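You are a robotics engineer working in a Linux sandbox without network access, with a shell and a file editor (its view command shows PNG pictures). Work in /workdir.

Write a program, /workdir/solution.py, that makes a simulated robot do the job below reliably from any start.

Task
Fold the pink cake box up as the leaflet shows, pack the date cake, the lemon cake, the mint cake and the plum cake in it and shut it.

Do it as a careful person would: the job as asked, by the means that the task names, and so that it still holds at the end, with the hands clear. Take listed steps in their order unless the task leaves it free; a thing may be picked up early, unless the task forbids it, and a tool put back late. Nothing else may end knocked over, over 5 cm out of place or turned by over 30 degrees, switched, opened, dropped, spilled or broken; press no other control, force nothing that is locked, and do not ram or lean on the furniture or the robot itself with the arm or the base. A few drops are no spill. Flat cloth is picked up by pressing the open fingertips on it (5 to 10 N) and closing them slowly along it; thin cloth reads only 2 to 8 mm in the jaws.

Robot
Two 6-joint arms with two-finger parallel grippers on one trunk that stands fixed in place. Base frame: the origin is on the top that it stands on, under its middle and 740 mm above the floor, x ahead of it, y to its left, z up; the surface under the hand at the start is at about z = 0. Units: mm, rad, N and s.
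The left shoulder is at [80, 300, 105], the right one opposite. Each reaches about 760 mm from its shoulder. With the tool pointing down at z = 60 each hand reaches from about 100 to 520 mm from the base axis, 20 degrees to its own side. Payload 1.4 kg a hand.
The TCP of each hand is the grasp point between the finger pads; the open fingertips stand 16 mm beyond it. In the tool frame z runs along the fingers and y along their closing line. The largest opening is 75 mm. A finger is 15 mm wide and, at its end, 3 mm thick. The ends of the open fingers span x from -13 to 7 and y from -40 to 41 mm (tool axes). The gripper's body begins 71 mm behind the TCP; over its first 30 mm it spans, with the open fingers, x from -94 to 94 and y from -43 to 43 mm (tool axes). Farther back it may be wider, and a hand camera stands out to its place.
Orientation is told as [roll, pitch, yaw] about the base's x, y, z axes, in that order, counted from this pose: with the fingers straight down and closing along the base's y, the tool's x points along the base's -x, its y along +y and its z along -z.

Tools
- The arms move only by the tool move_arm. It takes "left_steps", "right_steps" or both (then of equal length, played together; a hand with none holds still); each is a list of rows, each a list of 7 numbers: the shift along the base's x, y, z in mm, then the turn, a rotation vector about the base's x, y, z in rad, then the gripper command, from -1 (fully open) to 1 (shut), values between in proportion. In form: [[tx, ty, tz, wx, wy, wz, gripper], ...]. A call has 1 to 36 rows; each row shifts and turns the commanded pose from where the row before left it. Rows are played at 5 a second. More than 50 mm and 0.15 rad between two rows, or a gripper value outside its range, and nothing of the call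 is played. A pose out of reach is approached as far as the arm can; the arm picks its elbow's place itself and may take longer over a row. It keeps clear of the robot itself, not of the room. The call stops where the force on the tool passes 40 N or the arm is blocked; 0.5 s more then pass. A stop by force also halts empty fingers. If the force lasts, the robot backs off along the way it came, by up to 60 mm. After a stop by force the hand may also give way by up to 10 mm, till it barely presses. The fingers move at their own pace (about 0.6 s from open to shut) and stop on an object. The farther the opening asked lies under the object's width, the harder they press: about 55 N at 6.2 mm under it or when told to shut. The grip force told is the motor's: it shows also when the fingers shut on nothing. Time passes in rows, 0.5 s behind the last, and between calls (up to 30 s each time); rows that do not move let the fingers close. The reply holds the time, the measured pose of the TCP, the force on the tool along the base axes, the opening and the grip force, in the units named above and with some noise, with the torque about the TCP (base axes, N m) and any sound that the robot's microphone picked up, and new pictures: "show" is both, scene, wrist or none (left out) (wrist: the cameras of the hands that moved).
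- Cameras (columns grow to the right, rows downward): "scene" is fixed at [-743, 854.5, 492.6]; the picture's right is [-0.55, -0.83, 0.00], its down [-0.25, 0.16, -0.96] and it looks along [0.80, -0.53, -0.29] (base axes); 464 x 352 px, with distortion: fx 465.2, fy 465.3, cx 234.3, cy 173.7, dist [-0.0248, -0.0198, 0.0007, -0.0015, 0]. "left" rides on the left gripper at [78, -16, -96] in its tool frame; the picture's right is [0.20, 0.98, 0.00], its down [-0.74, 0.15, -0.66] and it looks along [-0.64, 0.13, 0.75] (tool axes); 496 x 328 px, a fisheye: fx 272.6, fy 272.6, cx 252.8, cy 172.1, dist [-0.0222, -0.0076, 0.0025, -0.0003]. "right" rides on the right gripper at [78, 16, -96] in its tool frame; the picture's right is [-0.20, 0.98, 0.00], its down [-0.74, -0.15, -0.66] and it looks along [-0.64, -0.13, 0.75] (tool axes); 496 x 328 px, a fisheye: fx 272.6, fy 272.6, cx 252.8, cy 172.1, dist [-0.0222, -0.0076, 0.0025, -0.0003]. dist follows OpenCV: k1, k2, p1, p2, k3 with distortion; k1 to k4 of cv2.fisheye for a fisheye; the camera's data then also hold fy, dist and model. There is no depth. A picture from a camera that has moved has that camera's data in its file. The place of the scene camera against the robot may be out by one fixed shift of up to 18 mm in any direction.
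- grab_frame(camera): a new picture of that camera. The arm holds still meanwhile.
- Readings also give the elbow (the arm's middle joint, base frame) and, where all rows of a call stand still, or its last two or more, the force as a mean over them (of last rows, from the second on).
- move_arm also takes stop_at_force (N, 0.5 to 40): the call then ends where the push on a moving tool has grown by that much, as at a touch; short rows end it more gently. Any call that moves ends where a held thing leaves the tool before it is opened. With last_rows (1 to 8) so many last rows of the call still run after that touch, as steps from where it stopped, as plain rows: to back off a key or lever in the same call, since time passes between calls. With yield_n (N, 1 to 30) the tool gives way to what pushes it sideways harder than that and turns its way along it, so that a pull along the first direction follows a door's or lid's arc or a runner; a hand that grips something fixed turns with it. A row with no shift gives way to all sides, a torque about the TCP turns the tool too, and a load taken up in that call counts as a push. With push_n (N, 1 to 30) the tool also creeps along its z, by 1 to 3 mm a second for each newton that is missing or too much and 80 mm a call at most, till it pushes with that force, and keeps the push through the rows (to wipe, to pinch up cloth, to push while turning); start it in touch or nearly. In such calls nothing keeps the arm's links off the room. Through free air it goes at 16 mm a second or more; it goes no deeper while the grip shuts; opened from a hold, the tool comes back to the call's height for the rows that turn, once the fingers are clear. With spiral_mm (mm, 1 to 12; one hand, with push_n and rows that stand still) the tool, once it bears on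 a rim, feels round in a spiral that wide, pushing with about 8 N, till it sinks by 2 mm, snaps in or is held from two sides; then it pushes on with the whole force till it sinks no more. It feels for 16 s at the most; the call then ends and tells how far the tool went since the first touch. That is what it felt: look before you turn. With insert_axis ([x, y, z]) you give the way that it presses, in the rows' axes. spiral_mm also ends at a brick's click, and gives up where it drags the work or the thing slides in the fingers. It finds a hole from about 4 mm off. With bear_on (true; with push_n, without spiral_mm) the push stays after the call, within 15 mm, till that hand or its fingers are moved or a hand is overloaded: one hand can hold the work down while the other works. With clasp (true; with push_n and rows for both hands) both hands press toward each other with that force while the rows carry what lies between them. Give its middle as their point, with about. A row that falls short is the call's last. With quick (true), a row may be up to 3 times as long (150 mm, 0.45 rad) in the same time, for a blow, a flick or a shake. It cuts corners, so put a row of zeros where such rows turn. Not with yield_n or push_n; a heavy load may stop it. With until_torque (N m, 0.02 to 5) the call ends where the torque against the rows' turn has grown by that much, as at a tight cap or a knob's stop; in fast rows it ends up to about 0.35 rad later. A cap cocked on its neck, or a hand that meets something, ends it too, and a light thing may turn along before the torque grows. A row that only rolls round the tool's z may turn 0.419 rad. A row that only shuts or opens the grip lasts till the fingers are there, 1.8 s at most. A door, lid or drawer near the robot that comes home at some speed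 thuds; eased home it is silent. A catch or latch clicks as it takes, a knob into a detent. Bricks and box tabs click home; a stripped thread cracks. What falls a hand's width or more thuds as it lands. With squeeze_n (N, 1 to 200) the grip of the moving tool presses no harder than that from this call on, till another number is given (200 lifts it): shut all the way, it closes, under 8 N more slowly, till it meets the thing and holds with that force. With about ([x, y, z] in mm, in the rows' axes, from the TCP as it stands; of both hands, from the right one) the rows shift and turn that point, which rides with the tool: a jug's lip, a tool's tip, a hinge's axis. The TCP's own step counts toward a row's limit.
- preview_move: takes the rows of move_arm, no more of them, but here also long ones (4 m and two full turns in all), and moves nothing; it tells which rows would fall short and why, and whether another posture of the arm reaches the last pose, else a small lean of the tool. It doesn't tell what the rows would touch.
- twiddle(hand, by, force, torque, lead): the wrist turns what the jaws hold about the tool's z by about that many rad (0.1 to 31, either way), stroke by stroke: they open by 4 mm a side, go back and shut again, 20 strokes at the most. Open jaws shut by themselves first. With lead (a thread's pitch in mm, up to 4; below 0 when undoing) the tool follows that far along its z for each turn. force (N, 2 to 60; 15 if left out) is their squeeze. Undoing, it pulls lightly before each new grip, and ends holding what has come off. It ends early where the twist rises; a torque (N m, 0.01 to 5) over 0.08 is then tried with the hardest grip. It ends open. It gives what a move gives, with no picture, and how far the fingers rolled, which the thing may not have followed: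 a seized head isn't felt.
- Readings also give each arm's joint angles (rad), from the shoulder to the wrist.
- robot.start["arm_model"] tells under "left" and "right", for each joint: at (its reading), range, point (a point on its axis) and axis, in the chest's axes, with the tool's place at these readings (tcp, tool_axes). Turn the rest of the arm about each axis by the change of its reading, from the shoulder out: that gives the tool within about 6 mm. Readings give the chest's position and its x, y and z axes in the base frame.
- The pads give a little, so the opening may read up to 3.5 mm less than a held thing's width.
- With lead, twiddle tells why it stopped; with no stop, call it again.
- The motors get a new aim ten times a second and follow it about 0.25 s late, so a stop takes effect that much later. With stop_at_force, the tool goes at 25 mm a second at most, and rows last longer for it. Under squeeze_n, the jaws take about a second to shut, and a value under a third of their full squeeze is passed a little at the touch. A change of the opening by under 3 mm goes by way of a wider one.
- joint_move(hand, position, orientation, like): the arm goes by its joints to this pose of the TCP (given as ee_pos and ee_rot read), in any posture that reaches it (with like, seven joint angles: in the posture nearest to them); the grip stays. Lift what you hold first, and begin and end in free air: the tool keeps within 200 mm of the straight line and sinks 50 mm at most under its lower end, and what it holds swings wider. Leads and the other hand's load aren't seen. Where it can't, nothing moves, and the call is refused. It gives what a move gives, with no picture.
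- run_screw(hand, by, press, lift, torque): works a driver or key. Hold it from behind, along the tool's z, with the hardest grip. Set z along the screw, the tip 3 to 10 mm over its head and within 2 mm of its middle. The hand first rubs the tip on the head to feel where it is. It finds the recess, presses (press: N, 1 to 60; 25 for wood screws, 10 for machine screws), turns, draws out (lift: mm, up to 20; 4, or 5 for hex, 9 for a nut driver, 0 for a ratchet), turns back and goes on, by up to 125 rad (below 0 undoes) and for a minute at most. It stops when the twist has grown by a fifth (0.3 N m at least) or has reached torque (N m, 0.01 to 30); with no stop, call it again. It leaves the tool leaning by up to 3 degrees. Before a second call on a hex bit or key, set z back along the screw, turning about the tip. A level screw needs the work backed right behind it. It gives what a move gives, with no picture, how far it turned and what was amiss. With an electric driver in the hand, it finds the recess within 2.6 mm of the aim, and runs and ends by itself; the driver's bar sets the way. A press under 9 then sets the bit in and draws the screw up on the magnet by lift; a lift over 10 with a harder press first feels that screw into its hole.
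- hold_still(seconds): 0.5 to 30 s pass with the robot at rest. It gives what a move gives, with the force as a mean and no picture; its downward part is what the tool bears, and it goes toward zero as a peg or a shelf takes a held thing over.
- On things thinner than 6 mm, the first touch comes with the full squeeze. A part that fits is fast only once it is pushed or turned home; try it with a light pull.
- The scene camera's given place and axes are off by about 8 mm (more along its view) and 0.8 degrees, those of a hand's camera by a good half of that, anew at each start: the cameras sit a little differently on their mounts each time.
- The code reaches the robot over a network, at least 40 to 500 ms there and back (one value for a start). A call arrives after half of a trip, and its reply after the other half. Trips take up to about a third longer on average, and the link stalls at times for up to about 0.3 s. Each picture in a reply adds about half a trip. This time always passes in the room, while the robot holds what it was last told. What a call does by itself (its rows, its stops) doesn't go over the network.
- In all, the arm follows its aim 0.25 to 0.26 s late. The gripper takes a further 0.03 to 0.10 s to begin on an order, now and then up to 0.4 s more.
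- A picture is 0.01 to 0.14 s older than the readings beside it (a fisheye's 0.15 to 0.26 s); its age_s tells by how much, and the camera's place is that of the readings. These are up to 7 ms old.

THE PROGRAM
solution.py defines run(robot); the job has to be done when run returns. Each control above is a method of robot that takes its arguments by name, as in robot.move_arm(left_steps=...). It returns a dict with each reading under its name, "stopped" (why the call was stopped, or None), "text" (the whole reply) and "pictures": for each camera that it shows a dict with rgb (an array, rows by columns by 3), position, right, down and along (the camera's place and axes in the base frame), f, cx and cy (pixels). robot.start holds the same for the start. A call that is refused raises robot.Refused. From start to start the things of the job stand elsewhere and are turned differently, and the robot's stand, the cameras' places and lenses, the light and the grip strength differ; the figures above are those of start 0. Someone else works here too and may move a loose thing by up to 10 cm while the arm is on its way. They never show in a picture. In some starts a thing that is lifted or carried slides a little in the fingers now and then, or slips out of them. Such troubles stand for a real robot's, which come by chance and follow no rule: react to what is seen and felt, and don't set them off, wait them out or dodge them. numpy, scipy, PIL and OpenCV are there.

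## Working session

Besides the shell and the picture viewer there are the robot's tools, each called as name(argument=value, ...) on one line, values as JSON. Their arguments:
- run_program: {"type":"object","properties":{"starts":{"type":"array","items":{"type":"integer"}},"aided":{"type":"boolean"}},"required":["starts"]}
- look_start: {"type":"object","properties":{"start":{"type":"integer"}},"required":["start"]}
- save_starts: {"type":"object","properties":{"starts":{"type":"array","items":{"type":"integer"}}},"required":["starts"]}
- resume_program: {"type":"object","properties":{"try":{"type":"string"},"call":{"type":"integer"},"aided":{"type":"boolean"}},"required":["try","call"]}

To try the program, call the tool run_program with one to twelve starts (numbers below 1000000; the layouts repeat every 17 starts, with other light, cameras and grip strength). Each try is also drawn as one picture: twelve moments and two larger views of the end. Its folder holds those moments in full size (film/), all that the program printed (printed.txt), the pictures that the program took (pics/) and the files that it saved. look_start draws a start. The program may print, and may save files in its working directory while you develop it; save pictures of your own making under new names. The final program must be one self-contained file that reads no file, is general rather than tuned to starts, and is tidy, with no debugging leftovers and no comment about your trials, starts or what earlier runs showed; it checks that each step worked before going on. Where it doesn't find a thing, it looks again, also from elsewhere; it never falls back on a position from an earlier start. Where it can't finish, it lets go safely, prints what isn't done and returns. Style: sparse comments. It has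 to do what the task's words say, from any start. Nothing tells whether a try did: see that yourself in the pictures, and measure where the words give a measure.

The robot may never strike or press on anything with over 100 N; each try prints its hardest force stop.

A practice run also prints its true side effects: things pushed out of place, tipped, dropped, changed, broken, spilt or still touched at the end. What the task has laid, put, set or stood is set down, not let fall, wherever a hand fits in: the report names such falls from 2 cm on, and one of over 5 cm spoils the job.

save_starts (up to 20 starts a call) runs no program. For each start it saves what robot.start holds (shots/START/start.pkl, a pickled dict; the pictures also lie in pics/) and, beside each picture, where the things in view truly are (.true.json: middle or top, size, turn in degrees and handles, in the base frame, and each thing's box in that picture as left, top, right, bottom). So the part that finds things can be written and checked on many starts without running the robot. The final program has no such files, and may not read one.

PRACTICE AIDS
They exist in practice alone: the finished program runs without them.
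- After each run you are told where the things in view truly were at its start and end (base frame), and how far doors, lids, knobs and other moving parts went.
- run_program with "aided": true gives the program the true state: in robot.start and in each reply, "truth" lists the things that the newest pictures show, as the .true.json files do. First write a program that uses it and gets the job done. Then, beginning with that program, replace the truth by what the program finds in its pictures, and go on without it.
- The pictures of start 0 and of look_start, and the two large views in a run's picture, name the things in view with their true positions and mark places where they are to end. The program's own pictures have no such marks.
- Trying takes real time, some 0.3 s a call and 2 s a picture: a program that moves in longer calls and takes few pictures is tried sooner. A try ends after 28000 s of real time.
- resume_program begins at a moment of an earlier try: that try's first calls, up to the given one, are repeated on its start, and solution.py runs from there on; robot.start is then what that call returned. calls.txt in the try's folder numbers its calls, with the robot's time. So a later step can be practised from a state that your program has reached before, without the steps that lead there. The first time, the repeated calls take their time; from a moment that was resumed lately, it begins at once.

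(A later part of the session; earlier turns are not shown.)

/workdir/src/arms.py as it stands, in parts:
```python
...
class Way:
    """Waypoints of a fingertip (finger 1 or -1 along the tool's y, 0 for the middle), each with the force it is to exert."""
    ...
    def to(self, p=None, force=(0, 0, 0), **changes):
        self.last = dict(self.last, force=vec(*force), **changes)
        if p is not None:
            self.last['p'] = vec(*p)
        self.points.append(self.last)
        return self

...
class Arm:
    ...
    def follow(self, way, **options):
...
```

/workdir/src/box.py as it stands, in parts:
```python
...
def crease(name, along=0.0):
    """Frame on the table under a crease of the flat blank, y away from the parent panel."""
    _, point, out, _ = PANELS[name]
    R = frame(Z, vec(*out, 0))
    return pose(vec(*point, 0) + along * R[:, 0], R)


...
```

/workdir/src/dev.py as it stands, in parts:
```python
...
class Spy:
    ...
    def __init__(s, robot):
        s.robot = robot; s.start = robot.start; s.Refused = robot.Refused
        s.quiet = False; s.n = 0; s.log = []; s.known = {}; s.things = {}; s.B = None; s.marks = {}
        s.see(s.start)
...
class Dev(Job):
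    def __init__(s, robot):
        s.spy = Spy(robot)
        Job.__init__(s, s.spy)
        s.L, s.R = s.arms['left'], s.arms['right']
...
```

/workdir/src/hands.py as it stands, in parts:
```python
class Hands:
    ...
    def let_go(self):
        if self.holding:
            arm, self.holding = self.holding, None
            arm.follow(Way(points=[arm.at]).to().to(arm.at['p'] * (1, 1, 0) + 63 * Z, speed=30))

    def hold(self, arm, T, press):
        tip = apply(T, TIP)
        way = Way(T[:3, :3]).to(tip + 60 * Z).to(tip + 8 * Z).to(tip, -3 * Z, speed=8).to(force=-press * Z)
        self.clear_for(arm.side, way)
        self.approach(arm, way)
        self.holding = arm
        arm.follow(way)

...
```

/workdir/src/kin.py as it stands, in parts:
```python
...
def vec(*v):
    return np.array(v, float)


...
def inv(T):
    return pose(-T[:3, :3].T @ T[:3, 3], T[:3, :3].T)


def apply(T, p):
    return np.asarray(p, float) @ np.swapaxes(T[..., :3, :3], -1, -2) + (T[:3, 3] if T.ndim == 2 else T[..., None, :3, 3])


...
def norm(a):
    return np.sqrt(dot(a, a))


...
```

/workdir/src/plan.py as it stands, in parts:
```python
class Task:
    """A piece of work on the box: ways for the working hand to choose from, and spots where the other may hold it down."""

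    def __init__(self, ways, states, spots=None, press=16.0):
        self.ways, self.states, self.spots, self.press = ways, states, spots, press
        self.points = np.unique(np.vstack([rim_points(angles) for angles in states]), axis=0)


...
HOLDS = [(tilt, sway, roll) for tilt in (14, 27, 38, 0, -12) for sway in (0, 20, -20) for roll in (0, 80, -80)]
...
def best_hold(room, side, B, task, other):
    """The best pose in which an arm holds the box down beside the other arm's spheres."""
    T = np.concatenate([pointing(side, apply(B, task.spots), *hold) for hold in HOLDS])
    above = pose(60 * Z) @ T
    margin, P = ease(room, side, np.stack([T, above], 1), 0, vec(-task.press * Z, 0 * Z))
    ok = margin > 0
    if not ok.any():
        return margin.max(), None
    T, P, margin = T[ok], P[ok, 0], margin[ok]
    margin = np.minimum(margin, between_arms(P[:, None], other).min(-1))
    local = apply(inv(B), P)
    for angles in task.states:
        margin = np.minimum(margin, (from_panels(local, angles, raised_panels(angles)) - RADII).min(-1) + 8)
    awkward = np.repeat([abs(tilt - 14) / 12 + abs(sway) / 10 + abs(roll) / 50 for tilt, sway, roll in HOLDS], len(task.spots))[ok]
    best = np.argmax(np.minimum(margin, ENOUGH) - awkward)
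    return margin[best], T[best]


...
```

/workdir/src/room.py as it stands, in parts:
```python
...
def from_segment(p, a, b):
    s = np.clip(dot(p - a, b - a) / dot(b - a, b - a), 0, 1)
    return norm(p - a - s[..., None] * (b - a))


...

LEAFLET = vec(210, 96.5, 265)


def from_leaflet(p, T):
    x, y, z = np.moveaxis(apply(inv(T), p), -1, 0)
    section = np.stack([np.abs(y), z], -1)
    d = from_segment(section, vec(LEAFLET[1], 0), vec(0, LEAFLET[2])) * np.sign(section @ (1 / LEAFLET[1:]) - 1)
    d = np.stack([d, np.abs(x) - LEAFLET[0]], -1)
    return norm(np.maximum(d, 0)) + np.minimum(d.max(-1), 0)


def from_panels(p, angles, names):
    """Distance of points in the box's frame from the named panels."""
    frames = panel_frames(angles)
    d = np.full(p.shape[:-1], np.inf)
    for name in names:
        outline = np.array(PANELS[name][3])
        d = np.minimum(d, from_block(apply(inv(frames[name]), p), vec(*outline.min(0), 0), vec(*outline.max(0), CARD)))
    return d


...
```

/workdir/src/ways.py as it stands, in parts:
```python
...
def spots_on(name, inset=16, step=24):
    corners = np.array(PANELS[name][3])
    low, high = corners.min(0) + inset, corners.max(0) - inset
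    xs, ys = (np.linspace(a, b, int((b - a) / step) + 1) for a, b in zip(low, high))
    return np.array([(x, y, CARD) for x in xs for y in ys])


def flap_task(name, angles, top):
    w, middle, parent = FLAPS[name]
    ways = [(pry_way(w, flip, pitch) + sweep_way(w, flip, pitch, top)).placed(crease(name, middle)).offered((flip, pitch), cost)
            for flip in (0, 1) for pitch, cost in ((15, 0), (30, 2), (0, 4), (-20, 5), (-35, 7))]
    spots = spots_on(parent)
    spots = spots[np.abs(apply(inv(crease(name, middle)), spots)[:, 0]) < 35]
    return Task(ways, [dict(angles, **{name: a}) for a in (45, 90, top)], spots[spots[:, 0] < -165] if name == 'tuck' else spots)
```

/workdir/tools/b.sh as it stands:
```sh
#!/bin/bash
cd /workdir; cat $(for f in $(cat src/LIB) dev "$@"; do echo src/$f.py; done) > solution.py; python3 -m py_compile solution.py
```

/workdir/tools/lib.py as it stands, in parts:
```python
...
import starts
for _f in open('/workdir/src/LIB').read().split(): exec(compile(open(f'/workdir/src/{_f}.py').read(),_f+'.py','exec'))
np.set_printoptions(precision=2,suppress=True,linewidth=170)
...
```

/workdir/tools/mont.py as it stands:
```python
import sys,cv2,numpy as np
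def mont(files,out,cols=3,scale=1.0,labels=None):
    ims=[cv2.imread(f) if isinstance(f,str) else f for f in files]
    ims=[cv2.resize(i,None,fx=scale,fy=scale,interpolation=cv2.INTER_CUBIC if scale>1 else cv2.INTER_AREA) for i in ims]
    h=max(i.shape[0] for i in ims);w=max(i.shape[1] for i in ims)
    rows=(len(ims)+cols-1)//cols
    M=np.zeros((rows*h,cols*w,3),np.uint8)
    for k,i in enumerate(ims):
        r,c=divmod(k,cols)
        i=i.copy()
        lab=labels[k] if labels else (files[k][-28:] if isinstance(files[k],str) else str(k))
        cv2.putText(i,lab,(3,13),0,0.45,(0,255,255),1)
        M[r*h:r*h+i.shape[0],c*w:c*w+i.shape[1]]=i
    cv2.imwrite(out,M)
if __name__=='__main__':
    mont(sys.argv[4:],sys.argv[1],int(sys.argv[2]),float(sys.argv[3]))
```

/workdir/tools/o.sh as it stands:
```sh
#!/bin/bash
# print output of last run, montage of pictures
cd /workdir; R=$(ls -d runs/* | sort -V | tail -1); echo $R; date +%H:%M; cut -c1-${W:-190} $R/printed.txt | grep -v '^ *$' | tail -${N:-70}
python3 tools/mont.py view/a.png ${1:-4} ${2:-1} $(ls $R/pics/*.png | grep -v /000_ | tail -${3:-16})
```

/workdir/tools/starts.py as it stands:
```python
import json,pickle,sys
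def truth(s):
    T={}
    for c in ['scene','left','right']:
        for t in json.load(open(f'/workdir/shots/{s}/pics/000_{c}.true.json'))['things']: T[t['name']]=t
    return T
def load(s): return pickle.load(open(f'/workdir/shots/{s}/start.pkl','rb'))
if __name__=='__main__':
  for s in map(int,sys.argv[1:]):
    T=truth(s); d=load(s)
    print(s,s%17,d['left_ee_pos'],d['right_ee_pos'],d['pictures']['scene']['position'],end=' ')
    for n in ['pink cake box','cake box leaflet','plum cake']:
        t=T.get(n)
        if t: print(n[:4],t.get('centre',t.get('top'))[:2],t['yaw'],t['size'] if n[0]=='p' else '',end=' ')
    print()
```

```bash
cd /workdir && cat > tools/ed.py <<'EOF'
def sub(f,*pairs):
    p='/workdir/src/'+f+'.py'; s=open(p).read()
    for a,b in zip(pairs[::2],pairs[1::2]):
        assert s.count(a)==1,(f,s.count(a),a[:80])
        s=s.replace(a,b)
    open(p,'w').write(s)
def cut(f,a,b,new):
    """replace from a up to (not including) b; b None: to the end"""
    p='/workdir/src/'+f+'.py'; s=open(p).read()
    assert s.count(a)==1,(f,s.count(a),a)
    i=s.index(a); j=len(s) if b is None else s.index(b,i+1)
    open(p,'w').write(s[:i]+new+s[j:])
def add(f,new): open('/workdir/src/'+f+'.py','a').write(new)
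EOF
python3 - <<'EOF'
exec(open('/workdir/tools/ed.py').read())
cut('room','LEAFLET = vec','def from_panels','''LEAFLET = vec(210, 96.5, 265)
RIDGE = 48.0


def from_leaflet(p, T):
    x, y, z = np.moveaxis(apply(inv(T), p), -1, 0)
    section, ridge = np.stack([y, z], -1), vec(RIDGE, LEAFLET[2] + 15)
    d = np.minimum(*(from_segment(section, vec(s * LEAFLET[1], 0), ridge) for s in (1, -1)))
    d = np.where(z < np.interp(y, [-LEAFLET[1], RIDGE, LEAFLET[1]], [0, ridge[1], 0]), -d, d)
    d = np.stack([d, np.abs(x) - LEAFLET[0]], -1)
    return norm(np.maximum(d, 0)) + np.minimum(d.max(-1), 0)


''')
sub('plan','''    def __init__(self, ways, states, spots=None, press=16.0):
        self.ways, self.states, self.spots, self.press = ways, states, spots, press
''','''    def __init__(self, ways, states, spots=None, press=(0, 0, -12), spot_costs=0.0):
        self.ways, self.states, self.spots, self.press, self.spot_costs = ways, states, spots, vec(*press), spot_costs
''','vec(-task.press * Z, 0 * Z))','vec(B[:3, :3] @ task.press, 0 * Z))',
'''    awkward = np.repeat([abs(tilt - 14) / 12 + abs(sway) / 10 + abs(roll) / 50 for tilt, sway, roll in HOLDS], len(task.spots))[ok]
''','''    awkward = np.concatenate([np.full(len(task.spots), abs(tilt - 14) / 12 + abs(sway) / 10 + abs(roll) / 50) + task.spot_costs
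                              for tilt, sway, roll in HOLDS])[ok]
''')
sub('hands','.to(force=-press * Z)','.to(force=press * Z).to(force=self.B[:3, :3] @ press)',
'arm.follow(Way(points=[arm.at]).to().to(',"arm.follow(Way(points=[arm.at]).to(force=0.7 * arm.at['force'] * Z).to().to(")
cut('ways','    spots = spots_on(parent)',None,'''    spots, H = spots_on(parent), crease(name, middle)
    aside = np.abs(apply(inv(H), spots)[:, 0])
    keep = (aside < 45) & ((spots[:, 0] < -165) | (name != 'tuck'))
    return Task(ways, [dict(angles, **{name: a}) for a in (45, 90, top)], spots[keep], 5.5 * H[:3, 1] - 17 * Z, aside[keep] / 10)
''')
EOF
tools/b.sh t1
```

```text
(no output)
```

run_program(starts=[1], aided=true)

```text
start 1: the program ran to its end; ended at 132 s after 57 calls; force stops 0; side effects: cake box is still touched; picture: runs/035_start1/film.png
truly, at the start (base frame, mm): pink cake box middle [316.0, 192.0, 2.0], turned 103.0 degrees; date cake middle [674.0, 112.0, 20.0], turned 104.0 degrees; pink cake box inside top [314.0, 192.0, 3.0], turned 103.0 degrees; lemon cake middle [659.0, 201.0, 20.0], turned 100.0 degrees; mint cake middle [570.0, 185.0, 20.0], turned 104.0 degrees; plum cake middle [585.0, 97.0, 20.0], turned 92.0 degrees; pink cake box right front ear middle [402.0, 320.0, 2.0], turned to -0.0 degrees (shut 90.0, open 0.0); pink cake box front wall middle [424.0, 217.0, 2.0], turned to -0.0 degrees (shut 90.0, open 0.0); pink cake box wall top middle [451.0, 223.0, 2.0], turned to -0.0 degrees (shut 90.0, open 0.0); pink cake box inner wall middle [477.0, 230.0, 2.0], turned to 0.0 degrees (shut 90.0, open 0.0); pink cake box right side middle [292.0, 295.0, 2.0], turned to 0.0 degrees (shut 90.0, open 0.0);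 pink cake box left front ear middle [449.0, 115.0, 2.0], turned to -0.0 degrees (shut 90.0, open 0.0); pink cake box right back ear middle [185.0, 270.0, 2.0], turned to 0.0 degrees (shut 90.0, open 0.0); pink cake box left side middle [340.0, 89.0, 2.0], turned to 0.0 degrees (shut 90.0, open 0.0); cake box leaflet middle [601.0, -169.0, 133.0], turned 166.0 degrees; pink cake box back wall middle [208.0, 167.0, 2.0], turned to -0.0 degrees (shut 90.0, open 0.0)
truly, at the end (base frame, mm): pink cake box middle [327.0, 196.0, 2.0], turned 100.0 degrees; date cake middle [674.0, 112.0, 20.0], turned 104.0 degrees; pink cake box inside top [326.0, 196.0, 3.0], turned 100.0 degrees; lemon cake middle [659.0, 201.0, 20.0], turned 100.0 degrees; mint cake middle [570.0, 185.0, 20.0], turned 104.0 degrees; plum cake middle [585.0, 97.0, 20.0], turned 92.0 degrees; pink cake box front wall middle [437.0, 215.0, 2.0], turned to 0.7 degrees (shut 90.0, open 0.0); pink cake box right side middle [309.0, 300.0, 2.0], turned to 1.4 degrees (shut 90.0, open 0.0); pink cake box left lid wing middle [128.0, 64.0, 2.0], turned to 0.8 degrees (shut 90.0, open 0.0); pink cake box wall top middle [463.0, 220.0, 2.0], turned to -0.1 degrees (shut 90.0, open 0.0); pink cake box left side middle [345.0, 92.0, 2.0], turned to 0.4 degrees (shut 90.0, open 0.0); pink cake box lid middle [114.0, 159.0, 2.0], turned to -0.0 degrees (shut 90.0, open 0.0); pink cake box right front ear middle [420.0, 319.0, 2.0], turned to 0.4 degrees (shut 90.0, open 0.0); pink cake box back wall middle [218.0, 177.0, 2.0], turned to 0.0 degrees (shut 90.0, open 0.0); pink cake box inner wall middle [490.0, 224.0, 2.0], turned to -0.1 degrees (shut 90.0, open 0.0); pink cake box left front ear middle [456.0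, 111.0, 2.0], turned to 0.0 degrees (shut 90.0, open 0.0)
truly, parts that move: pink cake box right front ear turns from 90 (shut) to 0 (open) degrees: -0 at the start, -0.1 to 0.4 on the way, 0.4 at the end; pink cake box front wall turns from 90 (shut) to 0 (open) degrees: -0 at the start, -0 to 0.9 on the way, 0.7 at the end; pink cake box wall top turns from 90 (shut) to 0 (open) degrees: -0 at the start, -0.1 to -0 on the way, -0.1 at the end; pink cake box inner wall turns from 90 (shut) to 0 (open) degrees: 0 at the start, -0.1 to 0 on the way, -0.1 at the end; pink cake box right side turns from 90 (shut) to 0 (open) degrees: 0 at the start, 0 to 9.4 on the way, 1.4 at the end; pink cake box left front ear turns from 90 (shut) to 0 (open) degrees: -0 at the start, -0.1 to 0.1 on the way, 0 at the end; pink cake box right back ear turns from 90 (shut) to 0 (open) degrees: 0 at the start, -0.1 to 0.4 on the way, 0.4 at the end; pink cake box left side turns from 90 (shut) to 0 (open) degrees: 0 at the start, 0 to 4.9 on the way, 0.4 at the end
```

```bash
cd /workdir && N=200 W=150 tools/o.sh 3 1 18
```

```text
runs/035_start1
23:11
   #0 truth box (316,192,13)
plan (316,192,13) left (0, 15) 25 hold [-14.1 -65.5   3. ] [ 0.2  0.4 -0.9]
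   #6 truth box (317,192,13), side+:1
   #8 truth box (317,192,12)
   #10 truth box (318,191,12)
   #12 truth box (320,190,11)
   #15 truth box (324,187,9) tilt 5, side+:7, side-:5, back:1, wing-:2
   #17 truth side-:0, side+:0, wing-:1
plan (324,187,9) right (1, -20) 17 hold [-14.1  65.5   3. ] [ 0.4 -0.1 -0.9]
   #21 left hand out of reach, approached as far as the arm can: row 7 (row 7: the arm would meet the robot's body; short by 13.0 mm and 0.052 rad)
   #23 truth wing+:1
   #25 truth box (325,189,9), side+:2
   #27 truth box (325,190,9)
   #29 truth box (325,191,9)
   #31 truth box (327,195,10)
   #34 truth box (327,197,10), side-:5
   #36 truth side-:0
MARK sides 36 {'side+': 2}
slide (325,114,14) right None 30 
   #40 right hand out of reach, approached as far as the arm can: row 3 (row 3: the arm would meet the robot's body; short by 18.0 mm and 0.0 rad)
slide (336,104,11) left None 30 
   #42 right hand out of reach, approached as far as the arm can: row 7 (row 7: the arm would meet the robot's body; short by 3.0 mm and 0.017 rad)
   #43 left hand out of reach, approached as far as the arm can: row 6 (row 6: the arm would meet the other arm; short by 5.0 mm and 0.017 rad)
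   #44 left hand out of reach, approached as far as the arm can: row 2 (row 2: the arm would meet the other arm; short by 8.0 mm and 0.0 rad)
slide (318,121,18) left None 30 
   #46 right hand out of reach, approached as far as the arm can: row 1 (row 1: the arm would meet the other arm; short by 32.0 mm and 0.105 rad)
   #47 left hand out of reach, approached as far as the arm can: row 1 (row 1: the arm would meet the robot's body; short by 14.0 mm and 0.035 rad)
   #48 left hand out of reach, approached as far as the arm can: row 2 (row 2: the arm would meet the robot's body; short by 32.0 mm and 0.0 rad)
slide (324,108,11) right None 30 
   #51 right hand out of reach, approached as far as the arm can: row 5 (row 5: the arm would meet the other arm; short by 39.0 mm and 0.052 rad)
   #52 right hand out of reach, approached as far as the arm can: row 3 (row 3: the arm would meet the other arm; short by 37.0 mm and 0.017 rad)
slide (332,112,8) left None 29 
   #56 left hand out of reach, approached as far as the arm can: row 7 (row 7: the arm would meet the other arm; short by 22.0 mm and 0.052 rad)
   #57 truth box (327,196,10)
Traceback (most recent call last):
  File "solution.py", line 980, in run
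    try: main(d)
         ~~~~^^^
  File "solution.py", line 991, in main
    d.raise_flap(name, 160); d.mark(name)
    ~~~~~~~~~~~~^^^^^^^^^^^
  File "solution.py", line 894, in raise_flap
    arm, style = self.begin(flap_task(name, self.angles, top))
                 ~~~~~~~~~~^^^^^^^^^^^^^^^^^^^^^^^^^^^^^^^^^^^
  File "solution.py", line 879, in begin
    plan = self.arrange(task)
  File "solution.py", line 876, in arrange
    raise Trouble('no place was found where both hands reach the box')
<run_path>.Trouble: no place was found where both hands reach the box
```

```bash
cd /workdir && ls . src tools runs && cat src/LIB && wc -l src/*.py && cat tools/b.sh tools/o.sh tools/lib.py tools/ed.py
```

```text
.:
__pycache__
old
pics
runs
shots
solution.py
src
start0
tools
view

runs:
002_start5
003_start0
005_start7
006_start7
007_start7
008_start7
009_start7
010_start7
011_start7
012_start7
013_start7
014_start7
015_start1
016_start1
017_start1
018_start1
019_start1
020_start1
021_start1
022_start1
023_start1
024_start1
025_start1
026_start1
027_start1
028_start1
029_start1
030_start1
031_start1
032_start1
033_start1
034_start1
035_start1

src:
LIB
arms.py
box.py
cam.py
dev.py
hands.py
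job.py
kin.py
plan.py
prim.py
room.py
t1.py
ways.py

tools:
b.sh
ed.py
lib.py
mont.py
o.sh
starts.py
kin cam box arms room plan ways hands job
  151 src/arms.py
   59 src/box.py
   68 src/cam.py
   76 src/dev.py
   96 src/hands.py
   19 src/job.py
  156 src/kin.py
  191 src/plan.py
   61 src/prim.py
  103 src/room.py
    8 src/t1.py
   64 src/ways.py
 1052 total
#!/bin/bash
cd /workdir; cat $(for f in $(cat src/LIB) dev "$@"; do echo src/$f.py; done) > solution.py; python3 -m py_compile solution.py
#!/bin/bash
# print output of last run, montage of pictures
cd /workdir; R=$(ls -d runs/* | sort -V | tail -1); echo $R; date +%H:%M; cut -c1-${W:-190} $R/printed.txt | grep -v '^ *$' | tail -${N:-70}
python3 tools/mont.py view/a.png ${1:-4} ${2:-1} $(ls $R/pics/*.png | grep -v /000_ | tail -${3:-16}) 
import sys,pickle,glob,json,os
sys.path.insert(0,'/workdir/tools')
from mont import mont
import starts
for _f in open('/workdir/src/LIB').read().split(): exec(compile(open(f'/workdir/src/{_f}.py').read(),_f+'.py','exec'))
np.set_printoptions(precision=2,suppress=True,linewidth=170)
def rundir(n=None):
    return sorted(glob.glob('/workdir/runs/*' if n is None else f'/workdir/runs/{int(n):03d}_*'),key=lambda s:int(os.path.basename(s).split('_')[0]))[-1]
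def log(n=None): return pickle.load(open(rundir(n)+'/log.pkl','rb'))
def bgr(a): return np.ascontiguousarray(a[...,::-1])
LEAF={6:(560,-160,175),13:(330,-560,125),15:(600,-160,175)}
def layout(s):
    T=starts.truth(s); t=T['pink cake box']; B=flat(*t['centre'][:2],(t['yaw']-90)*DEG)
    t=T.get('cake box leaflet'); l=(*t['centre'][:2],t['yaw']) if t else LEAF[s]
    c=np.array([T[n+' cake']['centre'] for n in('date','lemon','mint','plum')]); m=c.mean(0); v=c[0]-m
    return Room(flat(l[0],l[1],l[2]*DEG),flat(m[0],m[1],np.arctan2(v[1],v[0])+np.pi/4),B),B
ALL=[0,1,2,20,4,5,6,7,8,9,10,11,12,13,14,15,16]
def xyh(B): return '(%d,%d,%d)'%(B[0,3],B[1,3],heading(B)/DEG)
def sub(f,*pairs):
    p='/workdir/src/'+f+'.py'; s=open(p).read()
    for a,b in zip(pairs[::2],pairs[1::2]):
        assert s.count(a)==1,(f,s.count(a),a[:80])
        s=s.replace(a,b)
    open(p,'w').write(s)
def cut(f,a,b,new):
    """replace from a up to (not including) b; b None: to the end"""
    p='/workdir/src/'+f+'.py'; s=open(p).read()
    assert s.count(a)==1,(f,s.count(a),a)
    i=s.index(a); j=len(s) if b is None else s.index(b,i+1)
    open(p,'w').write(s[:i]+new+s[j:])
def add(f,new): open('/workdir/src/'+f+'.py','a').write(new)
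```

```bash
cd /workdir && cat src/kin.py src/cam.py src/box.py src/arms.py
```

```text
import numpy as np
import cv2
from scipy import ndimage
from scipy.optimize import least_squares
from scipy.spatial import ConvexHull
from scipy.spatial.transform import Rotation

DEG = np.pi / 180
X, Y, Z = np.eye(3)
DOWN = np.diag([-1.0, 1.0, -1.0])
SIGN = {'left': 1, 'right': -1}
OTHER = {'left': 'right', 'right': 'left'}


def vec(*v):
    return np.array(v, float)


def unit(v):
    v = np.asarray(v, float)
    return v / np.linalg.norm(v)


def wrap(a):
    return (a + np.pi) % (2 * np.pi) - np.pi


def rot(v):
    return cv2.Rodrigues(np.asarray(v, float))[0]


def rotvec(R):
    return Rotation.from_matrix(R).as_rotvec()


def pose(p=(0, 0, 0), R=None):
    T = np.eye(4)
    T[:3, 3] = p
    if R is not None:
        T[:3, :3] = R
    return T


def inv(T):
    return pose(-T[:3, :3].T @ T[:3, 3], T[:3, :3].T)


def apply(T, p):
    return np.asarray(p, float) @ np.swapaxes(T[..., :3, :3], -1, -2) + (T[:3, 3] if T.ndim == 2 else T[..., None, :3, 3])


def turn_about(point, v):
    R = rot(v)
    return pose(point - R @ point, R)


def frame(z, y):
    z = unit(z)
    y = unit(y - z * np.dot(y, z))
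    return np.column_stack([np.cross(y, z), y, z])


def blend(A, B, s):
    R = rot(s * rotvec(B[:3, :3] @ A[:3, :3].T)) @ A[:3, :3]
    return pose(A[:3, 3] + s * (B[:3, 3] - A[:3, 3]), R)


def flat(x, y, yaw):
    T = np.tile(np.eye(4), np.shape(yaw) + (1, 1))
    T[..., 0, 0] = T[..., 1, 1] = np.cos(yaw)
    T[..., 0, 1], T[..., 1, 0], T[..., 0, 3], T[..., 1, 3] = -np.sin(yaw), np.sin(yaw), x, y
    return T


def heading(T):
    return np.arctan2(T[..., 1, 0], T[..., 0, 0])


def dot(a, b):
    return np.einsum('...i,...i', a, b)


def norm(a):
    return np.sqrt(dot(a, a))


Q_LO = vec(-2.58, -1.535, 0.30, -1.535, 0.035, -2.059)
Q_HI = vec(3.01, 2.059, 3.054, 1.535, 3.106, 2.059)
UPPER, FORE, FORE_RISE, WRIST, HAND, HAND_OFFSET = 264.0, 245.0, 60.0, 74.0, 166.3, 44.0
FOOT = {side: vec(60, 300 * s, 105) for side, s in SIGN.items()}
STIFFNESS = vec(80, 80, 80, 10, 10, 10) * 1000
FRICTION_LAG = vec(0.4, 0.65, 0.65, 0.45, 0.5, 0.45) * DEG


def forward(side, q):
    """Tool poses, joint points and joint axes for any array of joint angles."""
    s = SIGN[side]
    q = np.moveaxis(np.asarray(q, float), -1, 0)[..., None]
    out = np.cos(q[0]) * X - s * np.sin(q[0]) * Y
    across = np.cos(q[0]) * Y + s * np.sin(q[0]) * X

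    def link(angle):
        return np.sin(angle) * out + np.cos(angle) * Z

    fore, last = q[1] + q[2], q[1] + q[2] + q[3]
    shoulder = FOOT[side] + 20 * out
    elbow = shoulder + UPPER * link(q[1])
    wrist = elbow + FORE * link(fore) + FORE_RISE * link(fore - np.pi / 2)
    hand = wrist + WRIST * link(last)
    up = link(last - np.pi / 2)
    z = np.sin(q[4]) * link(last) - s * np.cos(q[4]) * across
    level = s * np.cos(q[4]) * link(last) + np.sin(q[4]) * across
    x = -np.cos(q[5]) * up - s * np.sin(q[5]) * level
    y = np.cos(q[5]) * level - s * np.sin(q[5]) * up
    T = np.zeros(z.shape[:-1] + (4, 4))
    T[..., :3, :] = np.stack([x, y, z, hand + HAND * z + HAND_OFFSET * x], -1)
    T[..., 3, 3] = 1
    return (T, np.stack([shoulder - 20 * out, shoulder, elbow, wrist, hand, hand], -2),
            np.stack([0 * z - s * Z, across, across, across, s * up, -s * z], -2))


def inverse(side, T):
    """Joint angles for tool poses and their least distance (rad) from a limit; negative if out of reach."""
    s = SIGN[side]
    x, y, z, p = np.moveaxis(T[..., :3, :], -1, 0)
    hand = p - HAND * z - HAND_OFFSET * x - FOOT[side]
    az = np.arctan2(hand[..., 1], hand[..., 0])
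    cos, sin = np.cos(az)[..., None], np.sin(az)[..., None]
    out, across = cos * X + sin * Y, cos * Y - sin * X
    pitch = np.pi / 2 - np.arctan2(dot(z, out), -z[..., 2])
    swing = np.arcsin(np.clip(dot(z, across), -1, 1))
    up = out * np.sin(pitch)[..., None] + Z * np.cos(pitch)[..., None]
    roll = np.arctan2(dot(y, up), -dot(x, up))
    r, h = dot(hand, out) - 20 - WRIST * np.cos(pitch), hand[..., 2] + WRIST * np.sin(pitch)
    fore, d = np.hypot(FORE, FORE_RISE), np.hypot(r, h)
    bend = np.arccos(np.clip((d * d - UPPER ** 2 - fore ** 2) / (2 * UPPER * fore), -1, 1))
    q2 = np.arctan2(r, h) - np.arctan2(fore * np.sin(bend), UPPER + fore * np.cos(bend))
    q3 = bend + np.arctan2(FORE_RISE, FORE)
    q = np.stack([-s * az, q2, q3, pitch - q2 - q3 + np.pi / 2, np.pi / 2 + s * swing, -s * roll], -1)
    return q, np.minimum(np.minimum(q - Q_LO, Q_HI - q).min(-1), (UPPER + fore - 1 - d) / 50)


def jacobian(side, q, point=None):
    T, points, axes = forward(side, q)
    point = T[..., :3, 3] if point is None else point
    return np.concatenate([np.cross(axes, point[..., None, :] - points), axes], -1)


def read_pose(reply, side):
    return pose(reply[side + '_ee_pos'], Rotation.from_euler('xyz', reply[side + '_ee_rot']).as_matrix() @ DOWN)


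def read_joints(reply, side):
    return np.delete(np.array(reply[side + '_joint angles'], float), 2)




class View:
    """One picture with its lens and the camera's place as read."""

    def __init__(self, pic):
        self.rgb = np.asarray(pic['rgb'])
        self.h, self.w = self.rgb.shape[:2]
        self.f = vec(pic['f'], pic.get('fy', pic['f']))
        self.c = vec(pic['cx'], pic['cy'])
        self.fisheye = pic.get('model') == 'fisheye'
        self.k = np.array(pic.get('dist', np.zeros(5)), float)
        u, _, vt = np.linalg.svd(np.column_stack([pic['right'], pic['down'], pic['along']]))
        self.T = pose(pic['position'], u @ vt)

    def _bend(self, x, y):
        k, r2 = self.k, x * x + y * y
        gain = 1 + r2 * (k[0] + r2 * (k[1] + r2 * k[4]))
        return (x * gain + 2 * k[2] * x * y + k[3] * (r2 + 2 * x * x),
                y * gain + k[2] * (r2 + 2 * y * y) + 2 * k[3] * x * y)

    def _gain(self, angle):
        k, a2 = self.k, angle * angle
        return 1 + a2 * (k[0] + a2 * (k[1] + a2 * (k[2] + a2 * k[3])))

    def pixels(self, p):
        """Pixels of points given in the camera's frame; far outside the picture where unseen."""
        x, y, z = np.moveaxis(np.asarray(p, float), -1, 0)
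        r = np.hypot(x, y) + 1e-9
        angle = np.arctan2(r, z)
        if self.fisheye:
            s = angle * self._gain(angle) / r
            uv = np.stack([x * s, y * s], -1)
        else:
            z = np.maximum(z, 1e-3)
            uv = np.stack(self._bend(x / z, y / z), -1)
        return np.where((angle < (1.5 if self.fisheye else 0.95))[..., None], uv * self.f + self.c, -1e4)

    def project(self, p, T=None):
        return self.pixels(apply(inv(self.T if T is None else T), p))

    def rays(self, uv):
        u, v = np.moveaxis((np.asarray(uv, float) - self.c) / self.f, -1, 0)
        if self.fisheye:
            angle = r = np.hypot(u, v) + 1e-9
            for _ in range(5):
                angle = r / self._gain(angle)
            return np.stack([u / r * np.sin(angle), v / r * np.sin(angle), np.cos(angle)], -1)
        x, y = u, v
        for _ in range(5):
            bx, by = self._bend(x, y)
            x, y = x + u - bx, y + v - by
        d = np.stack([x, y, np.ones_like(x)], -1)
        return d / np.linalg.norm(d, axis=-1, keepdims=True)

    def on_level(self, uv, z, T=None):
        T = self.T if T is None else T
        d = self.rays(uv) @ T[:3, :3].T
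        return T[:3, 3] + d * ((z - T[2, 3]) / np.minimum(d[..., 2:], -1e-3))

    def inside(self, uv, rim=2):
        return (uv[..., 0] > rim) & (uv[..., 0] < self.w - 1 - rim) & (uv[..., 1] > rim) & (uv[..., 1] < self.h - 1 - rim)


def sample(image, uv):
    grid = np.asarray(uv, np.float32)
    out = cv2.remap(image, grid.reshape(len(grid), -1, 2), None, cv2.INTER_LINEAR)
    return out.reshape(grid.shape[:-1] + image.shape[2:])


CARD = 3.0


def both_ways(half):
    return half + [(x, -y) for x, y in half[::-1]]


def blank_panels():
    """name: (parent, point on its crease, direction away from the parent, outline), all in the flat blank."""
    panels = {
        'base': (None, (0, 0), (1, 0), both_ways([(-86.5, 81.5), (86.5, 81.5)])),
        'front': ('base', (86.5, 0), (1, 0), both_ways([(86.5, 81.5), (134, 81.5)])),
        'top': ('front', (134, 0), (1, 0), both_ways([(134, 73), (141.5, 73)])),
        'inner': ('top', (141.5, 0), (1, 0), both_ways([(141.5, 73), (187, 73)])),
        'back': ('base', (-86.5, 0), (-1, 0), both_ways([(-135, 81.5), (-86.5, 81.5)])),
        'lid': ('back', (-135, 0), (-1, 0), both_ways([(-297, 77.5), (-135, 77.5)])),
        'tuck': ('lid', (-297, 0), (-1, 0), both_ways([(-337, 62), (-297, 71)])),
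    }
    for s, mark in (1, '+'), (-1, '-'):
        for name, parent, point, out, outline in (
                ('side', 'base', (0, 81.5), (0, 1), [(-83, 81.5), (-83, 129.5), (83, 129.5), (83, 81.5)]),
                ('fear', 'side' + mark, (83, 106), (1, 0), [(83, 83.5), (83, 128), (125, 128), (141, 118), (141, 83.5)]),
                ('bear', 'side' + mark, (-83, 106), (-1, 0), [(-138, 83.5), (-138, 118), (-122, 128), (-83, 128), (-83, 83.5)]),
                ('wing', 'lid', (-216, 77.5), (0, 1), [(-289, 77.5), (-274, 116), (-185, 116), (-160, 108), (-141, 87), (-141, 77.5)])):
            panels[name + mark] = (parent, (point[0], s * point[1]), (out[0], s * out[1]), [(x, s * y) for x, y in outline][::s])
    return panels


PANELS = blank_panels()


def panel_frames(angles):
    """Where each panel's points of the flat blank lie in the box's frame; angles in degrees."""
    frames = {None: np.eye(4)}
    for name, (parent, point, out, _) in PANELS.items():
        frames[name] = frames[parent] @ turn_about(vec(*point, CARD / 2), angles.get(name, 0) * DEG * vec(out[1], -out[0], 0))
    return frames


def crease(name, along=0.0):
    """Frame on the table under a crease of the flat blank, y away from the parent panel."""
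    _, point, out, _ = PANELS[name]
    R = frame(Z, vec(*out, 0))
    return pose(vec(*point, 0) + along * R[:, 0], R)


def rim_points(angles, step=45):
    frames, points = panel_frames(angles), []
    for name, (*_, outline) in PANELS.items():
        corners = np.array([(x, y, CARD / 2) for x, y in outline])
        for a, b in zip(corners, np.roll(corners, 1, 0)):
            points += list(apply(frames[name], np.linspace(a, b, int(norm(b - a) / step) + 1, endpoint=False)))
    return np.unique(np.round(np.array(points) / 4), axis=0) * 4


def raised_panels(angles):
    return [name for name, F in panel_frames(angles).items() if F[2, 2] < 0.99 or F[2, 3] > 5]


TIP = vec(-3, 0, 16)
WIDE = 75.0


class Trouble(Exception):
    """A step did not go as planned."""


class Way:
    """Waypoints of a fingertip (finger 1 or -1 along the tool's y, 0 for the middle), each with the force it is to exert."""

    def __init__(self, R=None, opening=0.0, finger=0, points=()):
        self.points, self.cost, self.style = list(points), 0.0, None
        self.last = self.points[-1] if self.points else dict(R=R, opening=opening, finger=finger, shut=False, speed=30.0)

    def __add__(self, other):
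        return Way(points=self.points + other.points)

    def __getitem__(self, part):
        return Way(points=self.points[part])

    def offered(self, style, cost=0.0):
        self.style, self.cost = style, cost
        return self

    def keys(self):
        """The few waypoints that stand for all of them."""
        spots = np.array([np.r_[apply(tool_pose(w), -80 * Z), w['p'], 3 * w['force']] for w in self.points])
        chosen, gaps = [0], norm(spots - spots[0])
        while gaps.max() > 28:
            chosen.append(gaps.argmax())
            gaps = np.minimum(gaps, norm(spots - spots[chosen[-1]]))
        return Way(points=[self.points[i] for i in sorted(chosen)])

    def to(self, p=None, force=(0, 0, 0), **changes):
        self.last = dict(self.last, force=vec(*force), **changes)
        if p is not None:
            self.last['p'] = vec(*p)
        self.points.append(self.last)
        return self

    def placed(self, T):
        R = T[:3, :3]
        return Way(points=[dict(w, p=apply(T, w['p']), R=R @ w['R'], force=R @ w['force']) for w in self.points])

    def poses(self):
        return np.array([tool_pose(w) for w in self.points])

    def openings(self):
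        return np.array([w['opening'] for w in self.points])


def tool_pose(w):
    return pose(w['p'] - w['R'] @ (TIP + Y * w['finger'] * w['opening'] / 2), w['R'])


def waypoint(T, opening, finger=0):
    return Way(T[:3, :3], opening, finger).to(apply(T, TIP + Y * finger * opening / 2)).last


def row_between(A, B):
    return np.r_[B[:3, 3] - A[:3, 3], rotvec(B[:3, :3] @ A[:3, :3].T)]


class Arm:
    """One soft arm: keeps track of its commanded pose and leads it so that the fingertip goes where it should."""

    def __init__(self, robot, side):
        self.robot, self.side, self.reply = robot, side, robot.start
        self.command = self.T
        self.lead = np.zeros(6)
        self.asked = self.opening
        self.at = waypoint(self.T, self.opening)

    @property
    def T(self):
        return read_pose(self.reply, self.side)

    @property
    def q(self):
        return inverse(self.side, self.T)[0]

    @property
    def opening(self):
        return self.reply[self.side + '_opening']

    @property
    def force(self):
        return -vec(*self.reply[self.side + '_ft_force'])

    def tip(self, finger=0):
        return apply(self.T, TIP + Y * finger * self.opening / 2)

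    def follow(self, way, **options):
        fine = []
        for w in way.points:
            a = dict(waypoint(tool_pose(self.at), self.at['opening'], w['finger']), force=self.at['force'])
            turn = rotvec(w['R'] @ a['R'].T)
            n = int(max(norm(w['p'] - a['p']) / w['speed'], norm(turn) / 0.13, norm(w['force'] - a['force']) / 6,
                        abs(w['opening'] - a['opening']) / 20)) + 1
            for s in np.arange(1, n + 1) / n:
                fine.append(dict(w, R=rot(s * turn) @ a['R'], **{k: a[k] + s * (w[k] - a[k]) for k in ('p', 'opening', 'force')}))
            self.at = w
        q = inverse(self.side, np.array([tool_pose(w) for w in fine]))[0]
        J = jacobian(self.side, q, np.array([w['p'] for w in fine]))[..., :3]
        load = dot(J, np.array([w['force'] for w in fine])[:, None]) / STIFFNESS
        return self.play(q, load, [0 if w['shut'] else w['opening'] for w in fine], **options)

    def swing(self, postures, opening, **options):
        """Straight in joint space through the postures."""
        q = [inverse(self.side, tool_pose(self.at))[0], *postures]
        self.at = waypoint(forward(self.side, q[-1])[0], opening)
        return self.play(np.array(q[1:]), np.zeros((len(postures), 6)), [opening] * len(postures), **options)

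    def play(self, postures, loads, openings, **options):
        rows, commands = [], [self.command]
        before, aim = self.q, inverse(self.side, self.command)[0]
        for q, load, opening in zip(postures, loads, openings):
            self.lead = np.clip(self.lead + (q - before) * 3, -FRICTION_LAG, FRICTION_LAG)
            goal = np.clip(q + load + self.lead, Q_LO + 0.01, Q_HI - 0.01)
            goal[2] = max(goal[2], 0.36)
            if abs(opening - self.asked) > 3.3 or opening in (0, WIDE):
                self.asked = opening
            n = 1
            while True:
                chain = [commands[-1], *forward(self.side, np.linspace(aim, goal, n + 1)[1:])[0]]
                steps = np.array([row_between(A, B) for A, B in zip(chain, chain[1:])])
                excess = max(norm(steps[:, :3]).max() / 46, norm(steps[:, 3:]).max() / 0.147)
                if excess <= 1:
                    break
                n = max(n + 1, int(n * excess))
            rows += [[*map(float, step), float(np.clip(1 - 2 * self.asked / WIDE, -1, 1))] for step in steps]
            commands += chain[1:]
            before, aim = q, goal
        for i in range(0, len(rows), 36):
            start = self.T
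            self.reply = self.robot.move_arm(**{self.side + '_steps': rows[i:i + 36]}, **options)
            if self.reply['stopped']:
                self.command, self.at, self.lead = self.T, waypoint(self.T, self.opening), np.zeros(6)
                raise Trouble(f'the {self.side} arm was stopped: {self.reply["stopped"]}')
            self.track(commands[i], commands[min(i + 36, len(rows))], start)
        return self.reply

    def track(self, first, last, start):
        """The robot may have dropped a loaded command before the call; the motors' torque tells."""
        wrench = np.r_[self.force, -1000 * vec(*self.reply[self.side + '_moment'])]
        felt = forward(self.side, self.q + jacobian(self.side, self.q) @ wrench / STIFFNESS)[0][:3, 3]
        dropped = pose(last[:3, 3] - first[:3, 3] + start[:3, 3], last[:3, :3] @ first[:3, :3].T @ start[:3, :3])
        self.command = dropped if norm(felt - last[:3, 3]) > 18 + norm(felt - dropped[:3, 3]) else last
```

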